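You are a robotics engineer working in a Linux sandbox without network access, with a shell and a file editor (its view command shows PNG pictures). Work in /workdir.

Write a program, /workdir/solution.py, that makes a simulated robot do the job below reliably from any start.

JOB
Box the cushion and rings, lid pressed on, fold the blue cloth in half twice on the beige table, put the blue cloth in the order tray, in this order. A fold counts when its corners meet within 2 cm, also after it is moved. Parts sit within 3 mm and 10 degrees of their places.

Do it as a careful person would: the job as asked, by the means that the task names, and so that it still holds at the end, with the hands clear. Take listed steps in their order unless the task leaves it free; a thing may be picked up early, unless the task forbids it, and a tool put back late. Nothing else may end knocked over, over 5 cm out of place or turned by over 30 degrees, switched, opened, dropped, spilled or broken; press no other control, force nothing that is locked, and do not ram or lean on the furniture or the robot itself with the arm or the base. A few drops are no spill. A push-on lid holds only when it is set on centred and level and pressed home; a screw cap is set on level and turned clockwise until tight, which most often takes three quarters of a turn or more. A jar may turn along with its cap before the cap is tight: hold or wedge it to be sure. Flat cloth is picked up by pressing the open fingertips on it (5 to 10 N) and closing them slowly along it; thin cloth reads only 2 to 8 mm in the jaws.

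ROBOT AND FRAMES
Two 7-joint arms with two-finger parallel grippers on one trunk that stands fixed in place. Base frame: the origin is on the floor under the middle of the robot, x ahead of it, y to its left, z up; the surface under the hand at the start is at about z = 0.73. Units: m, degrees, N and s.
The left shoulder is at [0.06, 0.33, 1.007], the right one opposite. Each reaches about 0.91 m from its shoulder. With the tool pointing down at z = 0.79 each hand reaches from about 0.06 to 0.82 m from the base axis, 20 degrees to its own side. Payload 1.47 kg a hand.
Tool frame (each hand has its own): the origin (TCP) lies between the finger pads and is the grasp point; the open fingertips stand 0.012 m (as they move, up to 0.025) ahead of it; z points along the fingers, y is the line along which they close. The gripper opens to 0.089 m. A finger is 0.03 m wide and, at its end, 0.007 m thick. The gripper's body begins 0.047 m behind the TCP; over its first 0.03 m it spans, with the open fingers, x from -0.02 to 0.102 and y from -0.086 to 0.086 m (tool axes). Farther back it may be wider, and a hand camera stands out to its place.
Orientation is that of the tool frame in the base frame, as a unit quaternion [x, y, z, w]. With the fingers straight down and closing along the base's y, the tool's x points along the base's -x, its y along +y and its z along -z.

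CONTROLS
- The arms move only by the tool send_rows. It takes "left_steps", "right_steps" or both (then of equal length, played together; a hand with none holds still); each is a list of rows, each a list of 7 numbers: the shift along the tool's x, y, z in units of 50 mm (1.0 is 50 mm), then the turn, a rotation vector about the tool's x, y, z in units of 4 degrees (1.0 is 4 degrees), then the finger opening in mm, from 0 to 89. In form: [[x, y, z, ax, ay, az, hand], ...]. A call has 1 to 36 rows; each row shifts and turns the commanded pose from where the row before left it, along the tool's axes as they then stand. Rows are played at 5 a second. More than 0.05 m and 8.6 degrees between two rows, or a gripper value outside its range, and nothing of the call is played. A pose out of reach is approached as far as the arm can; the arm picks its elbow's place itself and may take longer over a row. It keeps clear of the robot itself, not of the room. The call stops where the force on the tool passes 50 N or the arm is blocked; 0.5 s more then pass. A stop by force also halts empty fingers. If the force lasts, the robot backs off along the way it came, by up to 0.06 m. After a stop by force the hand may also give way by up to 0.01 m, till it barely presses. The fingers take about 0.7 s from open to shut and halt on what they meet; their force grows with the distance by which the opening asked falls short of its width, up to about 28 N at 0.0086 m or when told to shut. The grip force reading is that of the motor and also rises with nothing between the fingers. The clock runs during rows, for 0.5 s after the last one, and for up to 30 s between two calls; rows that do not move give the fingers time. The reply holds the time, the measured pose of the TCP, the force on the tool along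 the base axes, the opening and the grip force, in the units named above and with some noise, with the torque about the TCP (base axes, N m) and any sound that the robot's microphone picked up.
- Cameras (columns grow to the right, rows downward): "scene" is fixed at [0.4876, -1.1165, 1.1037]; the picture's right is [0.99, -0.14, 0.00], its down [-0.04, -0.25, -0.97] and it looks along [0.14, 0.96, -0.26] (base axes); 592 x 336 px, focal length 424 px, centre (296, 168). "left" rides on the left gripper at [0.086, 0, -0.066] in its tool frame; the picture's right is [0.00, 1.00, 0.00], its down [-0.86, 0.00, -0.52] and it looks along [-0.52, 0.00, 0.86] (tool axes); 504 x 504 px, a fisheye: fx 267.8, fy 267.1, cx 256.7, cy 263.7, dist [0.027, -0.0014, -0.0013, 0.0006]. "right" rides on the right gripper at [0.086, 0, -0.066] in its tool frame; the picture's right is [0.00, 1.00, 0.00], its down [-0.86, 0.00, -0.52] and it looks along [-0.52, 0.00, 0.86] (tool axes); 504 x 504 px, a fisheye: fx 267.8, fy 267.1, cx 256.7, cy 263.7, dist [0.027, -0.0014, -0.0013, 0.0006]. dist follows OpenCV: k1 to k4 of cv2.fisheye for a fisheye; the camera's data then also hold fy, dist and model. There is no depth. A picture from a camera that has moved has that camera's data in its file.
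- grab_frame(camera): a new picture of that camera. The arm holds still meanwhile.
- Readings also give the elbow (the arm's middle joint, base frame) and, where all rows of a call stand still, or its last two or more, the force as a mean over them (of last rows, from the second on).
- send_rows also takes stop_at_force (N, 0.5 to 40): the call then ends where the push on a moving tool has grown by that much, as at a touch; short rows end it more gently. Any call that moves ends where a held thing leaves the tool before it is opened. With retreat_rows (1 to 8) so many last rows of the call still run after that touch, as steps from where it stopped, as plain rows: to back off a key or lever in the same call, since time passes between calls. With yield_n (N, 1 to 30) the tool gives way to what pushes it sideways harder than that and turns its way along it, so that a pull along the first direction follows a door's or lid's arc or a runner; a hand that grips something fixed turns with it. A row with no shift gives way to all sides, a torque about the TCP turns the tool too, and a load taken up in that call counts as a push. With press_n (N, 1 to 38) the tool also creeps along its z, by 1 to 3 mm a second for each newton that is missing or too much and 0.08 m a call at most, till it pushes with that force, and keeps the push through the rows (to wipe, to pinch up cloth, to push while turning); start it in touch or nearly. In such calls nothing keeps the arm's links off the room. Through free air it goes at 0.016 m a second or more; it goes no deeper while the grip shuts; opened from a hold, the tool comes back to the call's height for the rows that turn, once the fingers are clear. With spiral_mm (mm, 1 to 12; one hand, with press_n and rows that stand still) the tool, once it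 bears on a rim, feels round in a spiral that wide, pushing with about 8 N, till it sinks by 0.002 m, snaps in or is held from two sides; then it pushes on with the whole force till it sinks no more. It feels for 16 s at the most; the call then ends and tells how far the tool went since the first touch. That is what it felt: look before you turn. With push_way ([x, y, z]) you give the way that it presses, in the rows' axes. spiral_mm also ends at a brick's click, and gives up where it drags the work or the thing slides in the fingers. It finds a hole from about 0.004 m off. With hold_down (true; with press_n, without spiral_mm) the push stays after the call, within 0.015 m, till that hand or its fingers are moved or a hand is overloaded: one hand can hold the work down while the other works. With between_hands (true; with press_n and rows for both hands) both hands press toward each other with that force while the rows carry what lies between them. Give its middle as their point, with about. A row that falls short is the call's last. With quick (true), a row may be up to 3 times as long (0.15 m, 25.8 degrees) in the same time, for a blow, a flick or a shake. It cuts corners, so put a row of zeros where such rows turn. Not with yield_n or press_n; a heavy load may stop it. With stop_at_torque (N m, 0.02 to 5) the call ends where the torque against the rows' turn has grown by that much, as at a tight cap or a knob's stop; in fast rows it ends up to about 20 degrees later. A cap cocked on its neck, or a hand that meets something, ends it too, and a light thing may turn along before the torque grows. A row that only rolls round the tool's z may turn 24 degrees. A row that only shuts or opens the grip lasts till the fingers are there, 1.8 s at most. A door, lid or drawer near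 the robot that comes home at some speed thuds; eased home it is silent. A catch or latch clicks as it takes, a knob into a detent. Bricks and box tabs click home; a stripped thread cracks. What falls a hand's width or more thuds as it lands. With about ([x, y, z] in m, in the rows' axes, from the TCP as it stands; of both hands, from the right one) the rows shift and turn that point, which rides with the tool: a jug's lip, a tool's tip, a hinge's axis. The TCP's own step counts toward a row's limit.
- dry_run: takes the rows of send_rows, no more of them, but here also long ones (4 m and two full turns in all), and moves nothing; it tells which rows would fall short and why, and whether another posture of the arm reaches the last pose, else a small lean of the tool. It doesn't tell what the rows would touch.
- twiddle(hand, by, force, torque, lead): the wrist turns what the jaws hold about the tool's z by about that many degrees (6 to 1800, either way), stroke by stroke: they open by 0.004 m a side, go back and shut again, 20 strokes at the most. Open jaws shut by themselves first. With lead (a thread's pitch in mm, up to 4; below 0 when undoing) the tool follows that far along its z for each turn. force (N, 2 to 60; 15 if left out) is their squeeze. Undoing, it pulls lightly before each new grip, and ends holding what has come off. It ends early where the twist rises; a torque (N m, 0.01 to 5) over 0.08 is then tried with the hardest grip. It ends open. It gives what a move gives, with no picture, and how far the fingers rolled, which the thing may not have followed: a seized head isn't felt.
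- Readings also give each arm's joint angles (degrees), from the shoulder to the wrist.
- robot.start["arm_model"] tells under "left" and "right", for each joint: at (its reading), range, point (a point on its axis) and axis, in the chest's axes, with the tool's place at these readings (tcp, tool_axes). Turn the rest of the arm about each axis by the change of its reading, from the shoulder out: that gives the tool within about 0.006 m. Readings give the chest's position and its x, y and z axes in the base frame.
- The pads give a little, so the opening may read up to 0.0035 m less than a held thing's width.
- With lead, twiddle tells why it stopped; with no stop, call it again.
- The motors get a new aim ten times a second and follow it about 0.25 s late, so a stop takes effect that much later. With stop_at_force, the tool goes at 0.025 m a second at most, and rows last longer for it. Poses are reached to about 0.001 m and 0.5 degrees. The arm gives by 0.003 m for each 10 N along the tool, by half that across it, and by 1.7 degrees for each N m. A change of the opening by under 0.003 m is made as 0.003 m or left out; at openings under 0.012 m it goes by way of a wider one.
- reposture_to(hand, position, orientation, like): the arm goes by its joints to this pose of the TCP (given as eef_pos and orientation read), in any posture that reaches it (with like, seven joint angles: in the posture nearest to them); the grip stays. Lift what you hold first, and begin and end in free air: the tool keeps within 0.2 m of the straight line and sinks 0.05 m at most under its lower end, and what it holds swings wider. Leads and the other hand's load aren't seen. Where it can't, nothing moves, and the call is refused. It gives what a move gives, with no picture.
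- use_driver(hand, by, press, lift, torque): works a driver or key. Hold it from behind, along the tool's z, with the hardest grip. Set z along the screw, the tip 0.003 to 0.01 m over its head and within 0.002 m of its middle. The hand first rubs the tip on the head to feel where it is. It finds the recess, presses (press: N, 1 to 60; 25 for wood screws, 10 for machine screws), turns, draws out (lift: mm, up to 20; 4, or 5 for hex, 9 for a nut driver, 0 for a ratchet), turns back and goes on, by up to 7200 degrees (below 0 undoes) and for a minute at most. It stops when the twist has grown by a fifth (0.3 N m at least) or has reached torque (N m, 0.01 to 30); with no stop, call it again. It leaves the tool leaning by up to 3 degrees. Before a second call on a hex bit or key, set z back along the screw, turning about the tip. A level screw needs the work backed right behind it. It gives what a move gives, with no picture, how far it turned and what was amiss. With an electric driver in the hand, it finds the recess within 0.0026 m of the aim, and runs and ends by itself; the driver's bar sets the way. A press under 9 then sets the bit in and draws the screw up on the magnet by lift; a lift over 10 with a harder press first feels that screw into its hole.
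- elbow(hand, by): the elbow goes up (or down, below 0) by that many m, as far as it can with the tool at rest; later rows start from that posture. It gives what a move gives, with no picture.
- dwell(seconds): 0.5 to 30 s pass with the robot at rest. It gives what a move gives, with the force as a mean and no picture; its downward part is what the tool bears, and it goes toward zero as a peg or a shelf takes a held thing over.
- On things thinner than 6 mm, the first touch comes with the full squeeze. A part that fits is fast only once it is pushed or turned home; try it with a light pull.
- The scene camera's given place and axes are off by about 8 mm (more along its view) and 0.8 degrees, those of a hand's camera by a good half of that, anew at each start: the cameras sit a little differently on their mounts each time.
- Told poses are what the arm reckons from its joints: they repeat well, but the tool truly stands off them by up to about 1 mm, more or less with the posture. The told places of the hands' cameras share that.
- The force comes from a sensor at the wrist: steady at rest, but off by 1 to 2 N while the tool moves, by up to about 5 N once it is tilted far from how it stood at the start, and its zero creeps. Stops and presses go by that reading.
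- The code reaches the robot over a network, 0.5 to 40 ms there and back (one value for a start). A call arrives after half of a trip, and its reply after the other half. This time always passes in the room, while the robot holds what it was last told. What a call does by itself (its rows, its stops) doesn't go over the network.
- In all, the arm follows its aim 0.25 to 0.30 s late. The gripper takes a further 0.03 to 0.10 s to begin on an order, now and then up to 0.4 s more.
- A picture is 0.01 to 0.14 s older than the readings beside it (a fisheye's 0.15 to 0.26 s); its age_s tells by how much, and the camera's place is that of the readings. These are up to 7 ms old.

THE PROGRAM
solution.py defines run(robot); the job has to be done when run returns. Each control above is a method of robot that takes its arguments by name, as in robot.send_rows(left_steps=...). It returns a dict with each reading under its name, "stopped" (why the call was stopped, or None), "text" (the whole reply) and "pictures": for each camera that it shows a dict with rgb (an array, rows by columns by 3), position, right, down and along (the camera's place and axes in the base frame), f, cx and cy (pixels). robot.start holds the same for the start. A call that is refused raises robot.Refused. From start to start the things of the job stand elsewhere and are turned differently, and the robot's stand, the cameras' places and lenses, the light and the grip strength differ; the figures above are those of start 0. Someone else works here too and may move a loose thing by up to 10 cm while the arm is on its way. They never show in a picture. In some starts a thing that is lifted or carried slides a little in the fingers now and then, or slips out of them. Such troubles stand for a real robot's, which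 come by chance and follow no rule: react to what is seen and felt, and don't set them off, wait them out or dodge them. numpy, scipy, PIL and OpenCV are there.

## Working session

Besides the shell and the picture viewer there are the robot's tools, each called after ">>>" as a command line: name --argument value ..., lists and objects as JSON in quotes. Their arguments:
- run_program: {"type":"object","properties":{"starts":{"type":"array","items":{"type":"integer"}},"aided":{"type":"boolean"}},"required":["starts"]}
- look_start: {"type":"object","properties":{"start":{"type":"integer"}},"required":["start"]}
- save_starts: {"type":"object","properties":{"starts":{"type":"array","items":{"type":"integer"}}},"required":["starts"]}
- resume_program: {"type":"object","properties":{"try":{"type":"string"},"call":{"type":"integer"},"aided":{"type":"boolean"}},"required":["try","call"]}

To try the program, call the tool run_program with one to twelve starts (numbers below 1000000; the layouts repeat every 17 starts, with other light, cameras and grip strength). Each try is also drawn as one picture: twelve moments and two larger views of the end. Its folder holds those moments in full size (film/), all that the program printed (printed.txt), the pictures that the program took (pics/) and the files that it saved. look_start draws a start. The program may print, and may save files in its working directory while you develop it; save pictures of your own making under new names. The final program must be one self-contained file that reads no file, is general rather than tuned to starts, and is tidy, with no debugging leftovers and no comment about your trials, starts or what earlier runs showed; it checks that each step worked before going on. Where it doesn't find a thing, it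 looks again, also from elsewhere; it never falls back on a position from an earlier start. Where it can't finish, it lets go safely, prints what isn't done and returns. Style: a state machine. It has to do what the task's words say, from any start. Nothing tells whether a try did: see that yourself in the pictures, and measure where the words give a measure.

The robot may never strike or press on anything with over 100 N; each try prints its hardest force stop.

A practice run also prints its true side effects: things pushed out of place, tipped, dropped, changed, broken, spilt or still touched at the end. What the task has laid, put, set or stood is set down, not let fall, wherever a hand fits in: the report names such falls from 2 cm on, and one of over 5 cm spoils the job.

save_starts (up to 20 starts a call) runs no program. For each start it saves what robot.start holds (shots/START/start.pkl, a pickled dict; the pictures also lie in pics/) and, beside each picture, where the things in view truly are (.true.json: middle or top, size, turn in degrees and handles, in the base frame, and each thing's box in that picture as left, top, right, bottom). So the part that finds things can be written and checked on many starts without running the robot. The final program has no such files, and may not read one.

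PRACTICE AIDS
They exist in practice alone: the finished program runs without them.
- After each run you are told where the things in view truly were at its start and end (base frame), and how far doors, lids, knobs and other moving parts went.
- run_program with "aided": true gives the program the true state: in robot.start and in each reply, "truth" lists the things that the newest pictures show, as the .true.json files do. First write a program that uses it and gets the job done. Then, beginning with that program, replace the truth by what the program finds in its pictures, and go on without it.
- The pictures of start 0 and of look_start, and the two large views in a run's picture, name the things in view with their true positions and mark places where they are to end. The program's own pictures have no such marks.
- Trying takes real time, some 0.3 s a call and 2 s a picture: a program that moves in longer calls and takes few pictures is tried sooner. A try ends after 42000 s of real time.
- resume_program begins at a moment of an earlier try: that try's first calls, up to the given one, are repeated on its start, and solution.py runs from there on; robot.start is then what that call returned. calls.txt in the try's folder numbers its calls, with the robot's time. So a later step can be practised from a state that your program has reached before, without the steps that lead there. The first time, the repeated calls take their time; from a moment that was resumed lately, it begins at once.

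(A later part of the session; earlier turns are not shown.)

```bash
cd /workdir; cat dev/folding.py
```

```text
# --------------------------------------------------------------------------
# Spreading, folding and delivering the cloth
# --------------------------------------------------------------------------

def leaning(hand, tips, yaw, way, most, farthest):
    """The pose with the shut fingertips at a point, leaning one way only as far as the reach needs."""
    for degrees in range(0, most + 1, 2):
        pose = tilted(tips, yaw, way, degrees)
        if in_reach(hand, pose, farthest):
            return pose
    return None


def slanted(pose, way, degrees):
    """A pose turned about its shut fingertips, so that the fingers slant more towards a heading."""
    turned = Pose(pose.p, pose.yaw, pose.lean + np.radians(degrees) * np.cross(-UP, at(direction(way), 0)))
    return turned.shifted(tip_reach(0) * (pose.R - turned.R)[:, 2])


def tilted(tips, yaw, way, degrees):
    """The pose with the shut fingertips at a point and the fingers slanting towards a heading."""
    return slanted(Pose(tips + tip_reach(0) * UP, yaw), way, degrees)


def reaching(hand, tips, yaw):
    outward = heading(np.asarray(tips)[:2] - SHOULDER[hand])
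    pose = leaning(hand, tips, yaw, outward, 70, 0.615)
    if pose is None:
        raise Trouble(f"the {hand} hand cannot reach its place")
    return pose


def pinching(hand, tips, yaw):
    """Like reaching, but with both fingertips at one height wherever that can be done."""
    outward = heading(np.asarray(tips)[:2] - SHOULDER[hand])
    return leaning(hand, tips, yaw, nearest_angle(yaw, outward, 180), 20, 0.63) or reaching(hand, tips, yaw)


def spaced(poses):
    """The hands' poses, with the left hand leaning outward where the wrists would be too near each other."""
    if len(poses) == 1:
        return poses
    across = (poses["right"].p - poses["left"].p)[:2]
    return {**poses, "left": slanted(poses["left"], heading(across),
                                     np.interp(np.linalg.norm(across), [0.11, 0.17], [16, 0]))}


def cant(opening, thickness):
    """The slant at which one fingertip stands on cloth of this thickness and the other on the table."""
    return np.degrees(np.arcsin(thickness / (max(opening, 13) / 1000 + 0.007)))


def curve(*points):
    """A dozen points along the Bezier curve with these four control points."""
    u = np.linspace(0, 1, 13)[1:, None]
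    return np.hstack([(1 - u) ** 3, 3 * u * (1 - u) ** 2, 3 * u ** 2 * (1 - u), u ** 3]) @ np.array(points)


class Grip:
    """A place where a hand pinches up a pleat, and the heading of that pleat into the cloth."""

    def __init__(self, xy, inward):
        self.xy, self.inward = np.asarray(xy, float), float(inward)

    @classmethod
    def near(cls, point, inward, inset):
        return cls(point + inset * inward, heading(inward))


class Folding:
    """Both hands' work on the cloth."""

    CLEAR_Z = TABLE_Z + 0.11
    ASIDE = Pose((0.5, 0.37, 1.02), 180)
    SIDE = {"left": 1, "right": -1}
    LAYER = 0.0027
    PRESSED_LAYER = 0.0013
    PRESSED_STACK = 0.0046
    PINNED = 0.038
    FLAP = 0.046
    SKIM = 0.005
    INSET = 0.028
    LAST_NEW_START = 1700
    TRAY_TRACK = ((-0.185, 0.055), (-0.12, 0.088), (-0.06, 0.092), (0.01, 0.09), (0.055, 0.05), (0.085, 0.012))

    def __init__(self, cell):
        self.cell, self.rig = cell, cell.rig
        self.held = {}
        self.opening = 40
        self.lane = None
        self.outline = None
        self.tried = Counter()
        self.draws = self.openings = self.folds = 0
        self.open_way = self.tray_floor = None
        self.calibrated = self.smoothed = self.held_far = self.met_on_table = False

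    @property
    def may_start_anew(self):
        return self.rig.reading["time"] < self.LAST_NEW_START

    # ---- looking ----

    def tips(self, hand):
        pose = self.rig.pose(hand)
        return pose.p + tip_reach(0) * pose.R[:, 2]

    def go(self, paths, **options):
        for hand in paths:
            self.rig.lift_elbow(hand)
        if not self.rig.follow(paths, **options):
            raise Trouble(self.rig.reading["stopped"] or "a hand cannot reach its place")

    def withdraw(self, goals, **options):
        """Takes empty hands up and over to these poses."""
        for _ in range(2):
            for hand in goals:
                self.cell.rise(hand)
                self.rig.unwind(hand)
                self.rig.lift_elbow(hand)
            if self.rig.follow({hand: [goal] for hand, goal in goals.items()}, **options):
                return
        raise Trouble("a hand cannot reach its place")

    def find_tray(self):
        """Finds the tray with the left hand's camera; gives the view that shows it."""
        places = [self.cell.tray.middle] if self.cell.tray else []
        for x, y in places + [(0.45, 0.36), (0.53, 0.40), (0.38, 0.28), (0.55, 0.22)]:
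            self.withdraw({"left": reaching("left", (x - 0.02, y - 0.02, 1.01), 180), "right": Cell.PARK["right"]},
                          jaw=60, rest=2)
            view = self.cell.look("left")
            tray = spot_tray(view, Grid(view.p, 0.36, 0.0015))
            if tray:
                self.cell.tray = tray
                return view
        raise Trouble("the tray was not found")

    def observe(self):
        """The cloth's outline, from over the lane, or from over the tray if it lies there."""
        over = self.lane + (0.16, 0)
        for shift in ((0, 0), (0.12, 0), (0, -0.18), (-0.05, 0.1)):
            if not self.held:
                self.withdraw({"left": self.ASIDE})
            self.withdraw({"right": reaching("right", at(over + (-0.02, -0.08) + shift, 1.0), 180)}, rest=2)
            outline = Outline(self.cell.look(), over)
            if not self.held and (not outline.found or self.cell.tray.distance(outline.centre) < 0):
                outline = Outline(self.find_tray(), self.cell.tray.middle)
            if outline.found:
                return outline
        raise Trouble("the cloth was not found")

    def sight(self, corners, z):
        """Takes each hand's camera over a corner, given as a guess and its outward heading, and finds it."""
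        poses = {hand: reaching(hand, at(xy - 0.055 * direction(outward), TABLE_Z + 0.07),
                                nearest_angle(outward + 180, mid_yaw(hand, xy)))
                 for hand, (xy, outward) in corners.items()}
        self.withdraw(poses, jaw=20, rest=2)
        views = {hand: self.cell.look(hand) for hand in corners}
        found = {hand: close_corner(views[hand], *corners[hand], z) for hand in corners}
        if any(xy is None for xy in found.values()):
            raise Trouble("a corner of the cloth does not show clearly")
        return found

    def calibrate(self, corner, outward):
        """Finds the left camera's mounting error by looking at a flat corner from all round."""
        views, sightings, z = [], [], TABLE_Z + 0.003
        for yaw, height in ((90, 0.07), (150, 0.13), (210, 0.07), (270, 0.07), (270, 0.13)):
            self.go({"left": [reaching("left", at(corner + 0.05 * direction(yaw), TABLE_Z + height), yaw)]}, jaw=20, rest=2)
            view = self.cell.look("left")
            found = close_corner(view, corner, outward, z)
            if found is not None:
                views.append(view)
                sightings.append(found)
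        if len(views) < 4:
            raise Trouble("the left camera could not be calibrated")
        self.cell.mounts["left"], self.calibrated = mount_from_point(views, sightings, z), True

    # ---- feeling ----

    def feel(self, hand, xy, way, z):
        """Presses the shut fingertips down, crosswise to a way, on what is about this high; gives its height."""
        down = reaching(hand, at(xy, z + 0.006), nearest_angle(way + 90, mid_yaw(hand, xy), 180))
        if np.linalg.norm(self.tips(hand)[:2] - xy) > 0.05:
            self.withdraw({hand: down.at_height(self.CLEAR_Z)}, jaw=0)
        above = down.shifted(0.035 * UP)
        self.go({hand: [self.rig.pose(hand).at_height(above.p[2]), above, down]}, jaw=0, step=0.02)
        self.rig.press([hand], 5, 8)
        return self.tips(hand)[2]

    def corners_meet(self, hand, guess, outward, floor, leeway):
        """Whether all four layers reach the open corner: it is then about as thick there as farther in."""
        out, z = direction(outward), floor + 0.005
        self.withdraw({hand: reaching(hand, at(guess - 0.066 * out, TABLE_Z + 0.08),
                                      nearest_angle(outward + 180, mid_yaw(hand, guess)))}, jaw=20, rest=2)
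        corner = outer_corner(self.cell.look(hand), guess, outward, z)
        if corner is None:
            raise Trouble("a corner of the cloth does not show clearly")
        inner, outer = (self.feel(hand, corner - depth * out, outward, z) - floor for depth in (0.033, 0.013))
        print(f"  thickness: {1000 * outer:.1f} mm at the corner, {1000 * inner:.1f} mm farther in")
        return outer > 0.0035 and -0.0004 < (inner + self.PRESSED_STACK) / 2 - outer < leeway

    # ---- handling ----

    def wrist_yaw(self, hand, grip, turn):
        """Of the two yaws that fit a grip, the one that leaves the wrist more room for a turn."""
        middle = mid_yaw(hand, grip.xy)
        yaws = [nearest_angle(grip.inward + side, middle) for side in (0, 180)]
        return min(yaws, key=lambda yaw: max(abs(yaw - middle), abs(yaw + turn - middle)))

    def stroke(self, jaws, ways, force, thickness=0.0):
        """Takes the jaws through these openings with the fingertips pressed down.

        Where a hand has a way, one finger goes that way and the other stays, on cloth of this thickness.
        """
        rows = {}
        for hand, way in ways.items():
            start, first, poses = self.rig.pose(hand), self.rig.jaw[hand], []
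            for jaw in jaws:
                pose = start.shifted((tip_reach(first / 1000) - tip_reach(jaw / 1000)) * start.R[:, 2])
                if way is not None:
                    pose = slanted(pose, way, cant(jaw, thickness) - cant(first, thickness))
                    pose = pose.shifted(abs(jaw - first) / 2000 * at(direction(way), 0))
                poses.append(pose)
            rows[hand] = [[*row[:6], jaw] for row, jaw in zip(self.rig.rows(hand, poses), jaws)]
        self.rig.send(rows, press_n=force)

    def touch(self, poses, force):
        """Lowers the fingertips to these poses, or till they touch, and presses."""
        for hand, pose in poses.items():
            sink = tip_reach(0) - tip_reach(self.rig.jaw[hand] / 1000)
            self.rig.move(hand, pose.shifted(-sink * UP), step=0.012, stop_at_force=0.6 * force)
        self.rig.press(poses, force, 3)

    def pinch(self, places, yaws, opening, force, sweep=None, thickness=0.0):
        """Presses the open fingertips evenly down and draws them together, or sweeps one towards the other."""
        rig, self.opening = self.rig, opening
        above = spaced({hand: reaching(hand, at(xy, self.CLEAR_Z), yaws[hand]) for hand, xy in places.items()})
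        down = spaced({hand: slanted(pinching(hand, at(xy, TABLE_Z + 0.001), yaws[hand]), sweep or 0,
                                     cant(opening, thickness)) for hand, xy in places.items()})
        self.go({hand: [above[hand], down[hand].shifted(0.03 * UP)] for hand in places}, jaw=opening)
        self.touch(down, force)
        if sweep is None:
            rig.press(places, force, 4, yield_n=1)
        self.stroke([*np.linspace(opening, 13, round((opening - 13) / 4) + 1)[1:], 0, 0],
                    dict.fromkeys(places, sweep), force, thickness)
        self.held.update(dict.fromkeys(places, 0.0))
        self.go({hand: [rig.pose(hand).shifted(0.015 * UP)] for hand in places}, step=0.008, rest=1)

    def take_edge(self, points, way, layers):
        """Pins the cloth a flap's width inside these points of an edge, and pushes the flap up against the pin."""
        flap, yaws = self.PINNED, self.square_yaws(dict.fromkeys(points, way))
        opening = flap + 0.01
        self.pinch({hand: xy + (flap - opening / 2) * direction(way) for hand, xy in points.items()},
                   yaws, 1000 * opening, 12, way, layers * self.PRESSED_LAYER)
        self.check_holds()

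    def level(self, xy):
        """Whether both fingertips find one surface here, clear of the board's edge and the tray's rim."""
        return abs(self.cell.tray.distance(xy)) > 0.035 and abs(self.cell.board.distance(xy)) > 0.028

    def can_pinch(self, hand, xy):
        return self.level(xy) and np.linalg.norm(xy - SHOULDER[hand]) < 0.74

    def take_pleats(self, grips, turns, opening=40):
        yaws = {hand: self.wrist_yaw(hand, grip, turns[hand]) for hand, grip in grips.items()}
        self.pinch({hand: grip.xy for hand, grip in grips.items()}, yaws, opening, 10)
        self.held.update({hand: yaws[hand] - grip.inward for hand, grip in grips.items()})
        self.check_holds()

    def check_holds(self):
        if not all(self.rig.width(hand) > 0.0015 for hand in self.held):
            raise Trouble("the cloth is not between the fingers")

    def let_go(self, hands):
        """Lowers the pleats to the table and strokes them open."""
        rig = self.rig
        for hand in hands:
            rig.move(hand, rig.pose(hand).shifted((TABLE_Z - 0.004 - self.tips(hand)[2]) * UP),
                     step=0.005, stop_at_force=2.5)
            rig.move(hand, rig.pose(hand).shifted(0.002 * UP))
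        rig.set_jaws(hands, 13)
        self.stroke(np.linspace(13, min(self.opening + 12, 70), 8)[1:], dict.fromkeys(hands), 5)
        for hand in hands:
            del self.held[hand]
        self.lift_off(hands)

    def yaws_for(self, inwards):
        """The yaws at which the held pleats point these ways, as far as the wrists turn."""
        yaws = {}
        for hand, inward in inwards.items():
            now, middle = self.rig.pose(hand).yaw, mid_yaw(hand, self.lane + (0.2, 0))
            yaws[hand] = np.clip(nearest_angle(inward + self.held[hand], now), middle - 150, middle + 150)
        return yaws

    def stance(self, middle, z, span, across, yaws):
        """Both hands' poses at the ends of a level line, or the one hand's at its middle."""
        return {hand: reaching(hand, at(middle + self.SIDE[hand] * span / 2 * direction(across), z), yaw)
                for hand, yaw in yaws.items()}

    def play(self, stances, **options):
        self.go({hand: [spaced(stance)[hand] for stance in stances] for hand in stances[0]}, **options)

    def hang(self, middle, length, yaws):
        """Lifts the cloth clear of the table and takes it to a place; gives the hands' span."""
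        tips = [self.tips(hand)[:2] for hand in sorted(yaws)]
        start, line = np.mean(tips, axis=0), tips[0] - tips[-1]
        span, across = np.linalg.norm(line), nearest_angle(heading(line), 90)
        now = {hand: self.rig.pose(hand).yaw for hand in yaws}
        self.play([self.stance(start + share * (middle - start),
< truncated lines 311-452 >
...ine.farthest(held), self.neighbour(outline, held)
        self.openings += 1
        diagonal = 0.335 if self.draws == self.openings == 1 else 0.311
        if np.linalg.norm(tail - held) < diagonal or self.openings > (5 if grip else 3):
            self.outline, self.open_way = outline, max(heading(tail - held), -35)
            self.let_go(["left"])
            return "draw out"
        if grip:
            self.spread({"right": grip})
            return "size up"
        ring = outline.rim[np.abs(np.linalg.norm(outline.rim - tail, axis=1) - 0.095) < 0.002]
        grips = (Grip.near(point, outline.inward(point, 0.03), 0.02) for point in ring)
        grip = max(grips, key=lambda grip: np.linalg.norm(grip.xy - held) + self.level(grip.xy))
        turn = nearest_angle(90 - heading(held - grip.xy), 0)
        self.take_pleats({"right": grip}, {"right": turn})
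        self.lay(self.lane + (0.02, -0.03), 180, 0.24, {"left": -75, "right": grip.inward + turn})
        self.let_go(["right"])
        return "open"

    def free_right_hand(self):
        """After a miss of the right hand alone, the left one keeps its corner."""
        if self.rig.width("left") < 0.0015 or self.tips("left")[2] > TABLE_Z + 0.03:
            self.free_hands()
        elif "right" in self.held:
            self.let_go(["right"])

    def hem_grips(self):
        """The ways in which both hands can take the ends of a side that lies straight."""
        choices = [{hand: Grip.near(*end, 0.028) for hand, end in zip(hands, hem)}
                   for hem in self.outline.hems() for hands in (("right", "left"), ("left", "right"))]
        return [grips for grips in choices if all(self.can_pinch(hand, grips[hand].xy) for hand in grips)]

    def turn_out(self):
        """Spreads the cloth anew by the two corners of a side that lies straight."""
        def awkward(grips):
            """Grows with the hands' lean, with a cloth laid away from the robot, and with crossed arms."""
            leans = [np.linalg.norm(pinching(hand, at(grip.xy, TABLE_Z), grip.inward).lean) for hand, grip in grips.items()]
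            return sum(leans) + 0.15 * self.faces_out(grips) + 5 * max(0, grips["right"].xy[1] - grips["left"].xy[1])

        self.spread(min(self.hem_grips(), key=awkward))
        return "size up"

    def square_yaws(self, ways):
        """Yaws at which the jaws close along these headings, with the cameras clear of each other."""
        def handy(hand):
            now = self.rig.pose(hand)
            return np.clip(now.yaw, mid_yaw(hand, now.p) - 60, mid_yaw(hand, now.p) + 60)

        return {hand: nearest_angle(way + 90, 180 + 45 * self.SIDE[hand] if len(ways) == 2 else handy(hand), 180)
                for hand, way in ways.items()}

    def lift_off(self, hands):
        """Raises the fingers from the cloth, moving the jaws to shed a hem that clings to a tip."""
        rig = self.rig
        starts = {hand: rig.pose(hand) for hand in hands}
        rig.follow({hand: [start.shifted(0.025 * UP)] for hand, start in starts.items()}, step=0.013)
        rig.send({hand: [[0, 0, 0, 0, 0, 0, max(13, abs(rig.jaw[hand] - 40))]] * 3 for hand in hands})
        self.go({hand: [start.shifted(0.05 * UP)] for hand, start in starts.items()})

    def iron(self, ends, ways, gap):
        """Pins the cloth with one finger while the other, a gap higher, skims its top layer out to an edge."""
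        rig, yaws = self.rig, self.square_yaws(ways)
        down = spaced({hand: tilted(at(end - 0.073 * direction(ways[hand]), TABLE_Z + 0.001),
                                    yaws[hand], ways[hand], cant(22, gap)) for hand, end in ends.items()})
        self.go({hand: [rig.pose(hand).at_height(pose.p[2] + 0.05), pose.shifted(0.05 * UP)]
                 for hand, pose in down.items()}, jaw=22, step=0.03)
        self.touch(down, 5)
        self.stroke(np.linspace(22, 89, 10)[1:], ways, 5, gap)
        self.lift_off(ends)

    def iron_corners(self, corners, gap):
        """Strokes corners out, as far as the board; each is given as its place and its outward heading."""
        ways = {hand: outward for hand, (_, outward) in corners.items()}
        ends = {hand: xy + 1.4 * min(0, self.cell.board.distance(xy)) * direction(outward)
                for hand, (xy, outward) in corners.items()}
        yaws = self.square_yaws(ways)
        self.withdraw({hand: reaching(hand, at(ends[hand] - 0.04 * direction(ways[hand]), self.CLEAR_Z), yaws[hand])
                       for hand in corners}, jaw=22)
        self.iron(ends, ways, gap)

    def slide(self, start, yaw, turn, goal):
        """Presses the left hand's open fingers on the cloth, and so turns and slides it on the table."""
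        def pose(xy, share):
            return pinching("left", at(xy, TABLE_Z + 0.001), yaw + share * turn)

        self.withdraw({"left": reaching("left", at(start, self.CLEAR_Z), yaw), "right": Cell.PARK["right"]}, jaw=89)
        self.go({"left": [pose(start, 0).shifted(0.02 * UP)]})
        self.touch({"left": pose(start, 0)}, 8)
        pressed = self.rig.pose("left").p[2] - pose(start, 0).p[2]
        path = [pose((goal[0], start[1]), 0.7), pose(goal, 1)]
        self.go({"left": [step.shifted(pressed * UP) for step in path]}, step=0.01, turn=4, rest=1, press_n=8)
        self.lift_off(["left"])

    def drop(self):
        """Opens the jaws and rises, for pleats that are held just over the table."""
        rig, hands = self.rig, list(self.held)
        rig.set_jaws(hands, 13)
        rig.set_jaws(hands, 36, 3)
        self.held.clear()
        self.go({hand: [rig.pose(hand).shifted(0.045 * UP)] for hand in hands}, step=0.02)

    def tip_flap(self, way):
        """Opens the jaws on a flap that stands in them, pushes it over one way and strokes it flat."""
        rig, ahead = self.rig, direction(way)
        ends = {hand: self.tips(hand)[:2] + self.FLAP * ahead for hand in self.held}
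        rig.set_jaws(ends, 13)
        self.held.clear()
        self.go({hand: [rig.pose(hand).shifted(at(along * ahead, up)) for along, up in ((0.045, 0), (0.06, 0.03))]
                 for hand in ends}, jaw=26, step=0.008)
        self.iron(ends, dict.fromkeys(ends, way), self.SKIM)

    def check_layers(self, hand, way):
        """Makes sure that no layer lies on the table behind the edge that this hand has lifted."""
        along = np.outer(np.linspace(-0.03, 0.04, 15), direction(self.rig.pose(hand).yaw))
        points = np.insert(self.tips(hand)[:2] - 0.026 * direction(way) + along, 2, TABLE_Z + 0.004, axis=1)
        view = self.cell.look(hand)
        if view.sample(cloth_pixels(view), view.project(points[None])).mean() > 0.25:
            raise Trouble("a layer stayed behind")

    def put_back(self, edge, way):
        """Lays an edge down where it was taken from, and strokes it flat."""
        self.go({hand: [self.rig.pose(hand).shifted(at(xy + self.FLAP * direction(way), TABLE_Z + 0.018) - self.tips(hand))]
                 for hand, xy in edge.items()}, step=0.015)
        self.tip_flap(way + 180)

    def fold(self, starts, ends, layers, allowance):
        """Takes an edge beside these corners, carries it over on to the opposite corners and strokes it flat.

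        It is laid an allowance off them, for the way that the layers shift in the later steps.
        Gives the places of the doubled corners.
        """
        way, z = heading(sum(ends[hand] - starts[hand] for hand in starts)), TABLE_Z + layers * self.LAYER
        ahead, inward = direction(way), {hand: direction(way + 90 * self.SIDE[hand]) for hand in starts}
        edge = {hand: xy + self.INSET * inward[hand] for hand, xy in starts.items()}
        yaws = self.square_yaws(dict.fromkeys(starts, way))

        def stance(hand, share, height):
            goal = ends[hand] + allowance + self.INSET * inward[hand]
            tips = at(edge[hand] + share * (goal - edge[hand]) + (1 - 2 * share) * self.FLAP * ahead, TABLE_Z + height)
            return slanted(reaching(hand, tips, yaws[hand]), way + 180, share * 12)

        def carry(*track):
            self.play([{hand: stance(hand, *point) for hand in starts} for point in track], step=0.018, rest=2)
            self.check_holds()

        try:
            self.take_edge(edge, way, layers)
            carry((0.12, 0.05), (0.3, 0.09))
            self.check_layers("right", way)
        except Trouble:
            if self.held:
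                self.put_back(edge, way)
            raise
        for track in (((0.5, 0.112), (0.72, 0.093)), ((0.88, 0.056), (0.97, 0.032)), ((0.93, 0.07), (0.97, 0.032))):
            carry(*track)
            seen = {hand: close_corner(self.cell.look(hand), ends[hand], way - 45 * self.SIDE[hand], z)
                    for hand in starts}
            shifts = {hand: xy - ends[hand] for hand, xy in seen.items() if xy is not None}
            ends.update({hand: seen[hand] for hand in shifts})
            if track[-1][0] > 0.9 and all(shift @ ahead < 0.004 for shift in shifts.values()):
                break
        carry((1, z - TABLE_Z + 0.012))
        self.tip_flap(way)
        return ends

    def smooth(self):
        """Strokes all four corners out; a blunt one from behind the tip of the ear that may lie on top of it."""
        quad, self.smoothed = Quad(self.outline), True
        for pair in ({"left": quad.corner(2), "right": quad.corner(1)}, {"left": quad.corner(3), "right": quad.corner(0)}):
            for hand, (xy, outward) in pair.items():
                shortfalls = np.arange(2 * self.outline.distance(xy) - 0.032, 0.004, -0.05)
                if len(shortfalls):
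                    self.withdraw(Cell.PARK)
                for short in shortfalls:
                    self.iron_corners({hand: (xy - short * direction(outward), outward)}, 0.002)
            self.iron_corners(pair, 0.002)
        return "size up"

    def turn_over(self):
        """Turns the cloth over by the edge that was held last, so that what is tucked under comes to lie on top."""
        quad = Quad(self.outline)
        left, right = quad.corners[[2, 1] if self.held_far else [3, 0]]
        way, end = (180, 0.055) if self.held_far else (0, 0.275)
        points = {}
        for hand, corner, other in (("left", left, right), ("right", right, left)):
            points[hand] = corner + (self.INSET + 1.4 * self.outline.distance(corner)) * unit(other - corner)
        self.take_edge(points, nearest_angle(heading(left - right) + 90, way, 180), 1)
        self.lay(self.lane + (end, 0), way, 0.26, {"left": 270, "right": 90})
        self.held_far = not self.held_far
        self.tip_flap(way)
        return "size up"

    def first_fold(self):
        """Folds the far half of the cloth on to the near half."""
        quad, z = Quad(self.outline), TABLE_Z + 0.003
        if not self.calibrated:
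            self.calibrate(*quad.corner(2))
        starts = self.sight({"left": quad.corner(2), "right": quad.corner(1)}, z)
        ends = self.fold(starts, {"left": quad.corners[3], "right": quad.corners[0]}, 1, (-0.004, 0.006))
        self.iron_corners({"left": (ends["left"], 120), "right": (ends["right"], 240)}, 0.004)
        self.folds, self.open_way = 1, 225
        return "size up"

    def turn_strip(self):
        """Turns the strip to point away from the robot, with its open side to the right."""
        quad = Quad(self.outline)
        along = heading(quad.middles[2] - quad.middles[0])
        goal = self.lane + (0.16, np.clip(-self.lane[1], -0.05, 0.05))
        self.slide(quad.corners.mean(0), along + 90, 180 - along, goal)
        return "size up"

    def second_fold(self):
        """Folds the far half of the strip on to the near half."""
        quad, z = Quad(self.outline), TABLE_Z + 0.006
        end, start = (self.sight({"right": quad.corner(k)}, z)["right"] for k in (0, 1))
        self.withdraw({hand: reaching(hand, at(quad.middles[1] + (0, 0.1 * side), self.CLEAR_Z), 180 + 90 * side)
                       for hand, side in self.SIDE.items()})
        ends = self.fold({"left": quad.corners[2], "right": start}, {"left": quad.corners[3], "right": end},
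                         2, (-0.012, 0.0))
        self.withdraw({"left": self.ASIDE})
        self.iron_corners({"right": (ends["right"], 225)}, 0.004)
        self.folds = 2
        return "size up"

    def check_fold(self):
        """Feels whether the corners meet on the table."""
        xy, outward = Quad(self.outline).corner(0)
        floor = self.feel("right", xy + 0.045 * direction(outward - 90), outward, TABLE_Z)
        self.met_on_table = self.corners_meet("right", xy, outward, floor, 0.0012)
        if not self.met_on_table and self.may_start_anew:
            self.folds, self.tried = 0, Counter()
            raise Trouble("the cloth's corners do not meet")
        return "deliver"

    def deliver(self):
        """Squeezes the corner where the creases meet, and draws the cloth low over a corner of the tray."""
        corner, outward = Quad(self.outline).corner(2)
        self.find_tray()
        way = nearest_angle(self.cell.tray.yaw + 45, 110, 90)
        ahead, middle = direction(way), self.cell.tray.middle + 0.011 * direction(way - 45)
        self.tray_floor = self.feel("left", middle - 0.09 * ahead, way, TABLE_Z + 0.004)
        place, gate = corner - 0.027 * direction(outward), middle - 0.225 * ahead
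        self.cell.rise("left")
        self.pinch({"left": place}, {"left": outward}, 89, 4)
        self.check_holds()
        track = [at(xy, TABLE_Z + 0.015)
                 for xy in curve(place, place + 0.07 * direction(outward), gate - 0.07 * ahead, gate)]
        track += [at(middle + along * ahead, TABLE_Z + height) for along, height in self.TRAY_TRACK]
        path, tail = [], place - 0.1 * direction(outward)
        for tips in track:
            tail = tips[:2] + 0.1 * unit(tail - tips[:2])
            path.append(reaching("left", tips, heading(tips[:2] - tail)))
        self.go({"left": path}, step=0.018, rest=1)
        self.check_holds()
        self.drop()
        self.open_way = way + 180
        return "inspect"

    def inspect(self):
        """Makes sure that the cloth lies inside the tray, and that its corners still meet."""
        outline = Outline(self.find_tray(), self.cell.tray.middle)
        self.folds, self.tried = 0, Counter()
        if not outline.found or self.cell.tray.distance(outline.rim).max() > -0.002 or outline.cover > 0.33:
            raise Trouble("the cloth does not lie folded in the tray")
        quad = Quad(outline)
        xy, outward = quad.corner(np.argmax(quad.corners @ direction(self.open_way)))
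        clear = self.cell.tray.distance(xy) < -0.014
        if clear and self.corners_meet("left", xy, outward, self.tray_floor, 0.00095) and self.met_on_table:
            return "done"
        if self.may_start_anew:
            raise Trouble("the cloth's corners no longer meet")
        return "loose fold"
```

```bash
cd /workdir; cat dev/job.py; cat dev/full.py
```

```text
# --------------------------------------------------------------------------
# The state machine
# --------------------------------------------------------------------------

class State:
    """A step, how often it may be begun, and what frees the hands and follows when it fails."""

    def __init__(self, step, tries, recover, after_trouble=None):
        self.step, self.tries, self.recover, self.after_trouble = step, tries, recover, after_trouble


class Job:
    TIME_LIMIT = 2700
    ENDINGS = {"done": "done",
               "loose fold": "not done: the cloth lies folded in the tray, but its corners were not felt to meet"}

    def __init__(self, robot):
        self.robot, self.cell = robot, Cell(robot)
        self.boxing, self.folding = boxing, folding = Boxing(self.cell), Folding(self.cell)
        self.states = {
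            "survey": State(boxing.survey, 3, boxing.free_hand),
            "set box": State(boxing.set_box, 8, boxing.free_hand),
            "calibrate": State(boxing.calibrate, 4, boxing.free_hand),
            "cushion": State(boxing.put_cushion, 8, boxing.free_hand),
            "ring": State(boxing.put_ring, 18, boxing.free_hand),
            "lid": State(boxing.put_lid, 8, boxing.free_hand),
            "press": State(boxing.press_lid, 6, boxing.free_hand),
            "lane": State(folding.find_lane, 3, folding.free_hands),
            "size up": State(folding.size_up, 150, folding.free_hands),
            "draw out": State(folding.draw_out, 80, folding.free_hands, "size up"),
            "fetch": State(folding.fetch, 5, folding.free_hands, "size up"),
            "open": State(folding.open_out, 120, folding.free_right_hand),
            "turn out": State(folding.turn_out, 30, folding.free_hands, "size up"),
            "smooth": State(folding.smooth, 30, folding.free_hands, "size up"),
            "turn over": State(folding.turn_over, 30, folding.free_hands, "size up"),
            "first fold": State(folding.first_fold, 30, folding.free_hands, "size up"),
            "turn strip": State(folding.turn_strip, 30, folding.free_hands, "size up"),
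            "second fold": State(folding.second_fold, 30, folding.free_hands, "size up"),
            "check fold": State(folding.check_fold, 20, folding.free_hands, "size up"),
            "deliver": State(folding.deliver, 30, folding.free_hands, "size up"),
            "inspect": State(folding.inspect, 20, folding.free_hands, "size up"),
        }

    def attempt(self, step):
        """Runs a step; gives what it returns, or None if it failed."""
        try:
            return step()
        except (Trouble, self.robot.Refused) as trouble:
            print(f"  trouble: {trouble}")
            return None

    def run(self, name="survey"):
        while name in self.states and self.states[name].tries and self.cell.rig.reading["time"] < self.TIME_LIMIT:
            state = self.states[name]
            state.tries -= 1
            print(f"{self.cell.rig.reading['time']:4.0f} s: {name}")
            following = self.attempt(state.step)
            if following is None:
                self.attempt(state.recover)
            name = following or state.after_trouble or name
        self.attempt(self.folding.free_hands)
        self.attempt(lambda: self.folding.withdraw(Cell.PARK))
        print(self.ENDINGS.get(name, f"not done: the step '{name}' and all that follows it"))


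def run(robot):
    Job(robot).run()
def capped(job,minutes):
    def wrap(st):
        f=st.step
        def g():
            if time.time()-T0>60*minutes:
                for s in job.states.values(): s.tries=0
                raise Trouble('time cap')
            return f()
        st.step=g
    for st in job.states.values(): wrap(st)
def extras(job):
    global outer_corner
    import itertools
    F=job.folding; su=job.states['size up'].step; cm=F.corners_meet; oc=outer_corner
    def outer_corner(v,g,o,z):
        LAST['quiet']=True; LAST['state']='meet'; close_corner(v,g,o,z); LAST['state']=''; LAST['quiet']=False
        LAST['env']=r=oc(v,g,o,z); return r
    def sp(C,n): return int(max(np.linalg.norm((a-b)[:n]) for a,b in itertools.combinations(C,2))*1000+.5)
    def meet(h,g,o,*a):
        C0=truth(F.rig); r=cm(h,g,o,*a); C=truth(F.rig); C=C[np.argsort(C[:,2])]; A=np.array([direction(o-45),direction(o+45)])
        print('       MEET',h[0],r,f'XY {sp(C0,2)}>{sp(C,2)} 3D {sp(C0,3)}>{sp(C,3)}',*[','.join(map(str,mm(d))) for d in (LAST['env']-C[:,:2])@A.T],'dz',mm(np.ptp(C[:,2]))); return r
    def size_up():
        n=su()
        if LAST.get('was')==0 and LAST.get('pairs') and F.open_way==225 and LAST.get('n')=='first fold':
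            C=truth(F.rig); print('       STRIP',n,*[mm(C[b]-C[a]) for a,b in LAST['pairs']])
        LAST['was'],LAST['n']=F.folds,n
        return n
    job.states['size up'].step=size_up; F.corners_meet=meet
CAP=115
def run(robot):
    sys.stdout=open('log.txt','w',1)
    job=Job(robot); extras(job); capped(job,CAP)
    try: job.run()
    finally: finish()
```

```bash
cd /workdir; sed -n 305,456p dev/folding.py
```

```text
        """Lifts the cloth clear of the table and takes it to a place; gives the hands' span."""
        tips = [self.tips(hand)[:2] for hand in sorted(yaws)]
        start, line = np.mean(tips, axis=0), tips[0] - tips[-1]
        span, across = np.linalg.norm(line), nearest_angle(heading(line), 90)
        now = {hand: self.rig.pose(hand).yaw for hand in yaws}
        self.play([self.stance(start + share * (middle - start),
                               TABLE_Z + np.interp(share, [0, 0.5], [0.4 * length, length + 0.045]),
                               span, across + share * (90 - across),
                               {hand: now[hand] + share * (yaws[hand] - now[hand]) for hand in yaws})
                   for share in np.linspace(0, 1, 7)], step=0.035, rest=3)
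        self.check_holds()
        return span

    def stretch(self, middle, span, yaws):
        """Draws the hands apart till the cloth between them is taut; gives their span."""
        z = self.tips("left")[2]

        def tension():
            return (self.rig.force("right") - self.rig.force("left"))[1] / 2

        for _ in range(12):
            before, span = tension(), span + 0.01
            self.play([self.stance(middle, z, span, 90, yaws)], rest=3)
            self.check_holds()
            if tension() > before + 0.4:
                break
        return span - 0.005

    def lay(self, end, way, length, inwards):
        """Hangs the cloth up over the lane and trails it down, the hands moving one way to an end."""
        yaws, ahead, run = self.yaws_for(inwards), direction(way), length + 0.09
        self.smoothed = False
        over = np.maximum(end - run * ahead, (self.lane[0] + 0.1, -1))
        span = self.hang(over, length, yaws)
        if len(yaws) == 2:
            span = self.stretch(over, span, yaws)
        track = ((run, length + 0.045), (run, length + 0.015), (run - 0.07, length - 0.025), (0.025, 0.018), (0, 0.014))
        self.play([self.stance(end - to_go * ahead, TABLE_Z + height, span, 90, yaws) for to_go, height in track],
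                  step=0.028)
        self.check_holds()

    def faces_out(self, grips):
        """Whether the cloth, held by these corners, has to be trailed away from the robot."""
        left = grips["left"].xy if "left" in grips else self.tips("left")[:2]
        return bool(direction(grips["right"].inward - 90) @ (left - grips["right"].xy) > 0)

    def spread(self, grips):
        """Hangs the cloth by two neighbouring corners and trails it out flat."""
        outward = self.faces_out(grips)
        inwards = {"left": -135, "right": 135} if outward else {"left": -45, "right": 45}
        self.take_pleats(grips, {hand: nearest_angle(inwards[hand] - grip.inward, 0) for hand, grip in grips.items()})
        self.lay(self.lane + (0.31 if outward else 0.02, 0), 0 if outward else 180, 0.275, inwards)
        self.let_go(["left", "right"])
        self.held_far = outward

    def free_hands(self):
        """Lays down whatever the hands still hold."""
        if self.held:
            self.let_go(list(self.held))

    # ---- states ----

    def find_lane(self):
        """Finds the near end of the free lane between the tray and the board."""
        cell = self.cell
        self.find_tray()
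        left, right = cell.tray.corners[:, 1].min(), cell.board.corners[:, 1].max()
        self.lane = np.array([max(cell.table.corner[0] + 0.08, 0.33), min((left + right) / 2, left - 0.18)])
        return "size up"

    def size_up(self):
        """Checks what the last step made of the cloth, and chooses the next. Steps that lead nowhere end in a new start."""
        self.outline = self.observe()
        step = self.fitting_step(Quad(self.outline))
        self.tried[step] += 1
        if step and self.tried[step] <= 4:
            return step
        self.folds, self.tried = 0, Counter()
        return "draw out"

    def fitting_step(self, quad):
        """The step that takes the cloth on from how it lies; None if there is none."""
        if self.folds == 2:
            return "check fold" if quad.measures(0.157, 0.157, 0.02) else None
        if self.folds == 1:
            if quad.measures(0.154, 0.315, 0.012 if self.may_start_anew and not self.tried["turn strip"] else 0.025):
                return "turn strip"
            return "second fold" if quad.measures(0.31, 0.155, 0.025) else None
        smoothings = self.tried["smooth"] + self.tried["turn over"]
        leeway = 0.011 + 0.001 * smoothings
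        if quad.measures(0.31, 0.31, leeway, leeway) and self.tried["first fold"] <= smoothings:
            return "first fold"
        if self.outline.cover > 0.85 and quad.measures(0.305, 0.305, 0.04, 0.07):
            return "turn over" if self.smoothed else "smooth"
        return "turn out" if self.outline.cover > 0.62 and self.hem_grips() else None

    def draw_out(self):
        """Hangs the cloth by a corner and trails it out along its diagonal."""
        outline, tips = self.outline, self.outline.rim[::3]
        way = self.open_way
        if way is None:
            corner = plainest(outline.corners) if outline.cover > 0.55 else None
            way = heading((corner.p if corner else SHOULDER["left"]) - outline.centre)
        grips = (Grip.near(tip, outline.inward(tip), 0.027) for tip in tips[np.argsort(-tips @ direction(way))])
        grip = next((grip for grip in grips if self.can_pinch("left", grip.xy)), None)
        if grip is None:
            return "fetch"
        self.draws, self.openings, self.open_way = self.draws + 1, 0, way + 25
        self.withdraw({"right": Cell.PARK["right"]})
        self.take_pleats({"left": grip}, {"left": nearest_angle(-40, grip.inward) - grip.inward})
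        self.open_way = None
        self.lay(self.lane + (0.01, 0.13), 140, 0.385, {"left": -40})
        return "open"

    def fetch(self):
        """Drags cloth that the left hand cannot take back into the lane with the right hand."""
        inside = self.outline.inside
        places = inside[np.argsort(np.linalg.norm(inside - self.outline.centre + (0.02, 0), axis=1))]
        place = next((xy for xy in places if self.level(xy)), places[0])
        self.take_pleats({"right": Grip(place, 0)}, {"right": 0}, 50)
        yaw = self.rig.pose("right").yaw
        self.go({"right": [reaching("right", at(xy, TABLE_Z + height), yaw)
                           for xy, height in ((place, 0.2), (self.lane + (0.2, 0), 0.2), (self.lane + (0.1, 0), 0.03))]},
                step=0.03)
        self.let_go(["right"])
        return "size up"

    def neighbour(self, outline, held):
        """A grip on a corner next to the held one: a clean one, or else the blunt apex of a triangle."""
        corner = plainest(corner for corner in outline.corners if 0.245 < np.linalg.norm(corner.p - held) < 0.31
                          and max(leg.way @ unit(held - corner.p) for leg in corner.legs) > 0.95)
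        if corner:
            return Grip.near(corner.p, corner.inward, 0.028)
        apex = outline.rim[outline.rim[:, 0] > outline.rim[:, 0].max() - 0.008].mean(0)
        if outline.farthest(held)[0] < held[0] + 0.14 < apex[0] and 0.22 < np.linalg.norm(apex - held) < 0.31:
            return Grip.near(apex, outline.inward(apex), 0.024)
        return None

    def open_out(self):
        """With one corner in the left hand, takes a neighbouring corner, or brings one to light.

        Cloth that does not reach a diagonal's length is not held by a corner, but its tail is one.
        """
        if not self.held:
            return "size up"
        outline, held = self.observe(), self.tips("left")[:2]
        self.check_holds()
        tail, grip = outline.farthest(held), self.neighbour(outline, held)
        self.openings += 1
        diagonal = 0.335 if self.draws == self.openings == 1 else 0.311
        if np.linalg.norm(tail - held) < diagonal or self.openings > (5 if grip else 3):
            self.outline, self.open_way = outline, max(heading(tail - held), -35)
```

```bash
cd /workdir; cat dev/spyc.py | cut -c1-220; cat ed.py; cat seq.sh norm.sh; ls dev; grep -v "CTX\|^lane\|sight" runs/135*/log.txt | cut -c1-170
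```

```text
TOP={'n':0,'im':None}; SH=[]; LAST={'state':'','ey':0,'order':None}
mm=lambda v:(np.asarray(v)*1000).round().astype(int).tolist()
def cloth_of(r):
    t=thing(r,'blue cloth'); return t[0] if t else None
def truth(rig):
    if not rig.robot.start.get('truth'): return None
    fr=rig.robot.grab_frame(camera='scene'); TOP['scene']=fr['pictures']['scene']['rgb']; t=cloth_of(fr); return np.array(t['own_corners']) if t else None
def tpx(q): return (int((q[1]-TOP['c'][1])*1000+260),int((q[0]-TOP['c'][0])*1000+240))
def tsave(): cv2.imwrite(f"top{TOP['n']:02d}.png",TOP['im'])
def _obs(s,rig,o,*a):
    _,cam,pic=SPY['pics'][-1][:3]
    v=View(pic,s.cell.mounts[cam],s.cell.table)
    TOP['c']=c=s.lane+(0.16,0) if cam=='right' else s.cell.tray.middle; g=Grid(c,0.26,0.001)
    im=g.warp(v,v.rgb,0.732)[20:500,:,::-1].copy(); TOP['im']=im; TOP['n']+=1
    if not o.found: tsave(); return 'not found'
    t=cloth_of(rig.frame); m=f'top{TOP["n"]} cover {o.cover:.2f}'; Q=Quad(o)
    if t:
        C=np.array(t['own_corners'])
        for i,q in enumerate(C): cv2.circle(im,tpx(q),2,(0,0,255),-1); cv2.putText(im,str(i),(tpx(q)[0]+4,tpx(q)[1]),0,0.6,(0,255,255),2)
        if Q.flaw<0.03: m+=f" true {mm(np.linalg.norm(C-np.roll(C,1,0),axis=1))}"
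    if Q.flaw<0.03: m+=f" quad {mm(Q.sides)} flaw {Q.flaw*1000:.0f}"
    cv2.putText(im,f"{TOP['n']} f{s.folds}",(5,20),0,0.8,(0,255,255),2); tsave()
    return m
spy(Folding,'observe',_obs)
REC=[]
def rec(rig,tag,show=True):
    st=LAST['state']
    if st=='flatten': st='deliver'
    if st not in ('first_fold','second_fold','deliver'): return
    C=truth(rig)
    if C is None: return
    if tag=='before' or 'pairs' not in LAST:
        LAST['C0']=C; o=np.argsort(C[:,0])
        if st=='first_fold': LAST['pairs']=list(zip(sorted(o[:2],key=lambda i:C[i,1]),sorted(o[2:],key=lambda i:C[i,1])))
        elif st=='deliver' and not LAST.get('order'): LAST['order']=list(np.argsort(C[:,2]))
        elif st=='second_fold':
            r=sorted(o[:2],key=lambda i:C[i,2]); LAST['order']=[r[0],r[1]]+sorted(o[2:],key=lambda i:(i-r[0])%2)
        if st!='first_fold': LAST['pairs']=[(LAST['order'][0],k) for k in LAST['order'][1:]]
    P=LAST['pairs']; Rz=turn_z(0 if tag in('before','pinched') else 45-LAST.get('yaw',45)) if st=='deliver' else np.eye(3)
    m=' '.join(','.join(map(str,mm(Rz@(C[b]-C[a])))) for a,b in P)
    if st!='deliver': m+=' slid '+' '.join(','.join(map(str,mm((C-LAST['C0'])[a,:2]))) for a in sorted({a for a,b in P}))
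    if st!='first_fold' and (tag in('ironed','let_go') or st=='deliver'): m+=f" XY {mm(max(np.linalg.norm((a-b)[:2]) for a in C for b in C))} 3D {mm(max(np.linalg.norm(a-b) for a in C for b in C))}"
    REC.append(dict(t=rig.reading['time'],state=st,tag=tag,C=C,pairs=P,tips={h:rig.pose(h).p+0.025*rig.pose(h).R[:,2] for h in SHOULDER}))
    if show: print(f"{rig.reading['time']:6.1f}   {st[:6]} {tag:8} {m}")
def _state(n):
    f=getattr(Folding,n)
    def g(self):
        LAST['state']=n; LAST['ey']=0
        try: return f(self)
        finally:
            LAST['state']=''
            if LAST['ey']>self.cell.tray.middle[1]+0.08: print(f"   elbow y up to {LAST['ey']:.3f}")
    setattr(Folding,n,g)
for _n in ('size_up','draw_out','peel','open_out','turn_out','smooth','turn_over','first_fold','turn_strip','second_fold','deliver'):
    if hasattr(Folding,_n): _state(_n)
_snd=Rig.send
def snd(self,rows,**o):
    r=_snd(self,rows,**o); LAST['ey']=max(LAST['ey'],self.reading['left_elbow'][1]); return r
Rig.send=snd
_pinch=Folding.pinch
def pinch(self,places,yaws,*a,**k):
    for h,xy in places.items():
        d=direction(yaws[h]+90)*0.02; cv2.line(TOP['im'],tpx(xy-d),tpx(xy+d),(0,255,0),2); cv2.putText(TOP['im'],h[0],tpx(xy+0.012),0,0.6,(0,255,0),2)
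    tsave(); rec(self.rig,'before',LAST['state']=='deliver')
    try:
        _pinch(self,places,yaws,*a,**k); rec(self.rig,'pinched',LAST['state']!='first_fold')
    finally: print(f"{self.rig.reading['time']:6.1f} pinch",*[f"{h[0]} {self.rig.width(h)*1000:.1f}mm {self.rig.squeeze(h):.0f}N" for h in places],*([] if LAST['state'] in ('first_fold','second_fold','deliver') else [f"{
Folding.pinch=pinch
_iron=Folding.iron
def iron(self,*a,**k):
    _iron(self,*a,**k); rec(self.rig,'ironed')
Folding.iron=iron
_sl=Folding.slide
def sl(self,start,yaw,turn,goal):
    def rel(a):
        C=truth(self.rig)
        if C is None: return ''
        P=sorted(((i,j) for i in range(4) for j in range(4) if i!=j and C[i,2]<=C[j,2] and np.linalg.norm(C[i]-C[j])<0.06),key=min)
        return ' '.join(f'{i}{j}:'+','.join(map(str,mm(turn_z(a)@(C[j]-C[i])))) for i,j in P)
    a=rel(turn); _sl(self,start,yaw,turn,goal); print('       slide',a[:50],'->',rel(0)[:50])
Folding.slide=sl
_lo=Folding.lift_off
def lo(self,*a,**k):
    rec(self.rig,'stroked',LAST.get('verbose')); _lo(self,*a,**k)
Folding.lift_off=lo
_dr=Folding.drop
def dr(self,*a):
    LAST['yaw']=self.rig.pose('left').yaw; rec(self.rig,'landed',False); _dr(self,*a); rec(self.rig,'dropped')
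Folding.drop=dr
_lg=Folding.let_go
def lg(self,*a,**k):
    rec(self.rig,'laid'); _lg(self,*a,**k); rec(self.rig,'let_go')
Folding.let_go=lg
_cc=close_corner; CLOSE=[]
def close_corner(view,guess,outward,z):
    r=_cc(view,guess,outward,z); t,h,pic,T,_=SPY['pics'][-1]; c=cloth_of({'truth':T}); C=np.array(c['own_corners']) if c else None
    CLOSE.append(dict(t=t,hand=h,pic=pic,C=C,guess=guess,outward=outward,z=z,r=r,p=view.p,R=view.R,state=LAST['state']))
    if LAST.get('quiet'): return r
    if r is None: print(f'{t:6.1f} sight {h} none')
    elif C is not None: print(f'{t:6.1f} sight {h}',*[','.join(map(str,mm(r-q[:2]))) for q in C[np.argsort(C[:,2])] if np.linalg.norm(r-q[:2])<0.04])
    return r
_cal=Folding.calibrate
def cal(self,*a):
    LAST['quiet']=True
    try: _cal(self,*a); m=self.cell.mounts['left']; print('left mount',(m[:3]*1000).round(1),np.degrees(m[3:]).round(2))
    finally: LAST['quiet']=False
Folding.calibrate=cal
def _lane(s,rig,r,*a):
    cell=s.cell; t=[x for x in thing(rig.frame,'order tray')]; T=cell.tray
    print('CTX',repr((cell.mounts['right'].tolist(),cell.table.colour.tolist(),cell.table.corner.tolist(),(cell.board.middle.tolist(),*(2*cell.board.half).tolist(),cell.board.yaw))))
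    SPY['picsA']=SPY['pics']; SPY['pics']=SPY['pics'][-1:]
    return f"lane {s.lane.round(3)} tray {T.middle.round(3)} {T.half.round(3)} {T.yaw%90:.1f}"+(f" true {t[0].get('top',t[0].get('centre'))} {t[0]['yaw']%90}" if t else '')
spy(Folding,'find_lane',_lane)
_insp=Folding.inspect
def insp(self):
    try:
        LAST['state']='deliver'; rec(self.rig,'final'); LAST['state']=''
        return _insp(self)
    finally: print(f"{self.rig.reading['time']:6.1f} inspect",_obs(self,self.rig,self.outline),f"in tray {self.cell.tray.distance(self.outline.rim).max():.3f}" if self.outline.found else '')
Folding.inspect=insp
def pack(pic,ext):
    return {**pic,'rgb':cv2.imencode(ext,pic['rgb'])[1]} if pic['rgb'].ndim==3 else pic
def finish():
    print('END',round(time.time()-T0)); sys.stdout=sys.__stdout__; pickle.dump(REC,open('rec.pkl','wb'))
    for n,k in (('spy','pics'),('spya','picsA')): pickle.dump([(t,c,pack(p,'.jpg'),T,R) for t,c,p,T,R in SPY.get(k,[])],open(n+'.pkl','wb'))
    pickle.dump([{**c,'pic':pack(c['pic'],'.png')} for c in CLOSE],open('close.pkl','wb'))
class Ed:
    def __init__(s,p): s.p='/workdir/dev/'+p; s.s=open(s.p).read()
    def sub(s,a,b):
        assert s.s.count(a)==1,(s.s.count(a),a); s.s=s.s.replace(a,b)
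    def block(s,start,end,new):
        assert s.s.count(start)==1,(s.s.count(start),start)
        i=s.s.index(start); j=s.s.index(end,i) if end else len(s.s); s.s=s.s[:i]+new+s.s[j:]
    def save(s): open(s.p,'w').write(s.s)
#!/bin/bash
for d in $(ls -d runs/$1_start* | sort -t t -k3 -n); do echo -n "${d:14}: "; grep -E "^(draw out|open|turn out|smooth|turn over|first fold|turn strip|second fold|check fold|deliver|inspect|done|unfold|  trouble)" $d/log.txt | sed -e 's/draw out/D/;s/^open/o/;s/turn out/O/;s/smooth/s/;s/turn over/T/;s/first fold/F1/;s/turn strip/t/;s/second fold/F2/;s/check fold/C/;s/deliver/DL/;s/inspect/i/;s/  trouble: TRUTH.*/X/;s/  trouble:.*/!/' | tr '\n' ' ' ; echo; done
#!/bin/bash
for d in runs/$1_*; do [ -f $d/log.txt ] || cp $d/printed.txt $d/log.txt; [ -f $d/log0.txt ] || cp $d/log.txt $d/log0.txt; sed -E 's/^ *[0-9]+ s: //' $d/log0.txt > $d/log.txt; done
a1.py
a2.py
a3.py
a4.py
a5.py
a6.py
base0.py
boxing.py
c1.py
c2.py
c3.py
camera.py
cell.py
clothvis.py
ctx.py
dbg.py
e1.py
e2.py
e3.py
e4.py
e5.py
e6.py
e7.py
e7lib.py
e8.py
folding.py
folding_067.py
folding_old.py
folding_v10.py
folding_v11.py
folding_v12.py
folding_v3.py
folding_v4.py
folding_v5.py
folding_v6.py
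folding_v7.py
folding_v8.py
folding_v9.py
full.py
full_129.py
full_old.py
job.py
job_v12.py
m1.py
m2.py
m3.py
m4.py
m5.py
m6.py
mkctx.py
mlib.py
motion.py
n1.py
old_folding_029.txt
outline.py
p1.py
p2.py
p3.py
p4.py
p5.py
p6.py
p7.py
parts.py
q1.py
q10.py
q11.py
q12.py
q13.py
q14.py
q15.py
q16.py
q17.py
q18.py
q19.py
q2.py
q20.py
q21.py
q22.py
q23.py
q24.py
q25.py
q26.py
q27.py
q28.py
q29.py
q3.py
q30.py
q31.py
q32.py
q33.py
q34.py
q35.py
q36.py
q37.py
q38.py
q39.py
q4.py
q40.py
q41.py
q5.py
q6.py
q7.py
q8.py
q9.py
qlib.py
r1.py
spy.py
spyc.py
t_all.py
t_bias.py
t_board.py
t_c13.py
t_c2.py
t_cal.py
t_cal2.py
t_col.py
t_fit.py
t_flat.py
t_hull.py
t_j.py
t_lay.py
t_out.py
t_pin.py
t_quad.py
t_r13.py
t_spot.py
t_tray.py
t_turn.py
var.py
 874.3 observe top1 cover 1.06 true [300, 310, 308, 309] quad [310, 313, 303, 306] flaw 10
      touch z [-1, -2]
 888.1 pinch l 3.2mm 4N r 2.5mm 28N
 896.2   first_ land     45,7,19 41,-25,35 slid 4,-1 5,1
 900.0   first_ dropped  48,2,1 53,-16,27 slid 3,-1 4,0
 908.6   first_ pat      47,2,1 54,-16,26 slid 5,0 6,1
      touch z [4, 4]
 925.6   first_ ironed   45,2,3 9,-16,3 slid 2,0 -1,3
      touch z [4, 3]
 939.1   first_ ironed   3,7,2 7,-7,3 slid -2,2 -11,0
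      touch z [3, 2]
 953.6   first_ ironed   1,4,5 1,-2,5 slid 0,3 -13,-1
 959.6 observe top2 cover 0.55 true [5, 315, 6, 309] quad [158, 318, 152, 316] flaw 5
END 218
```

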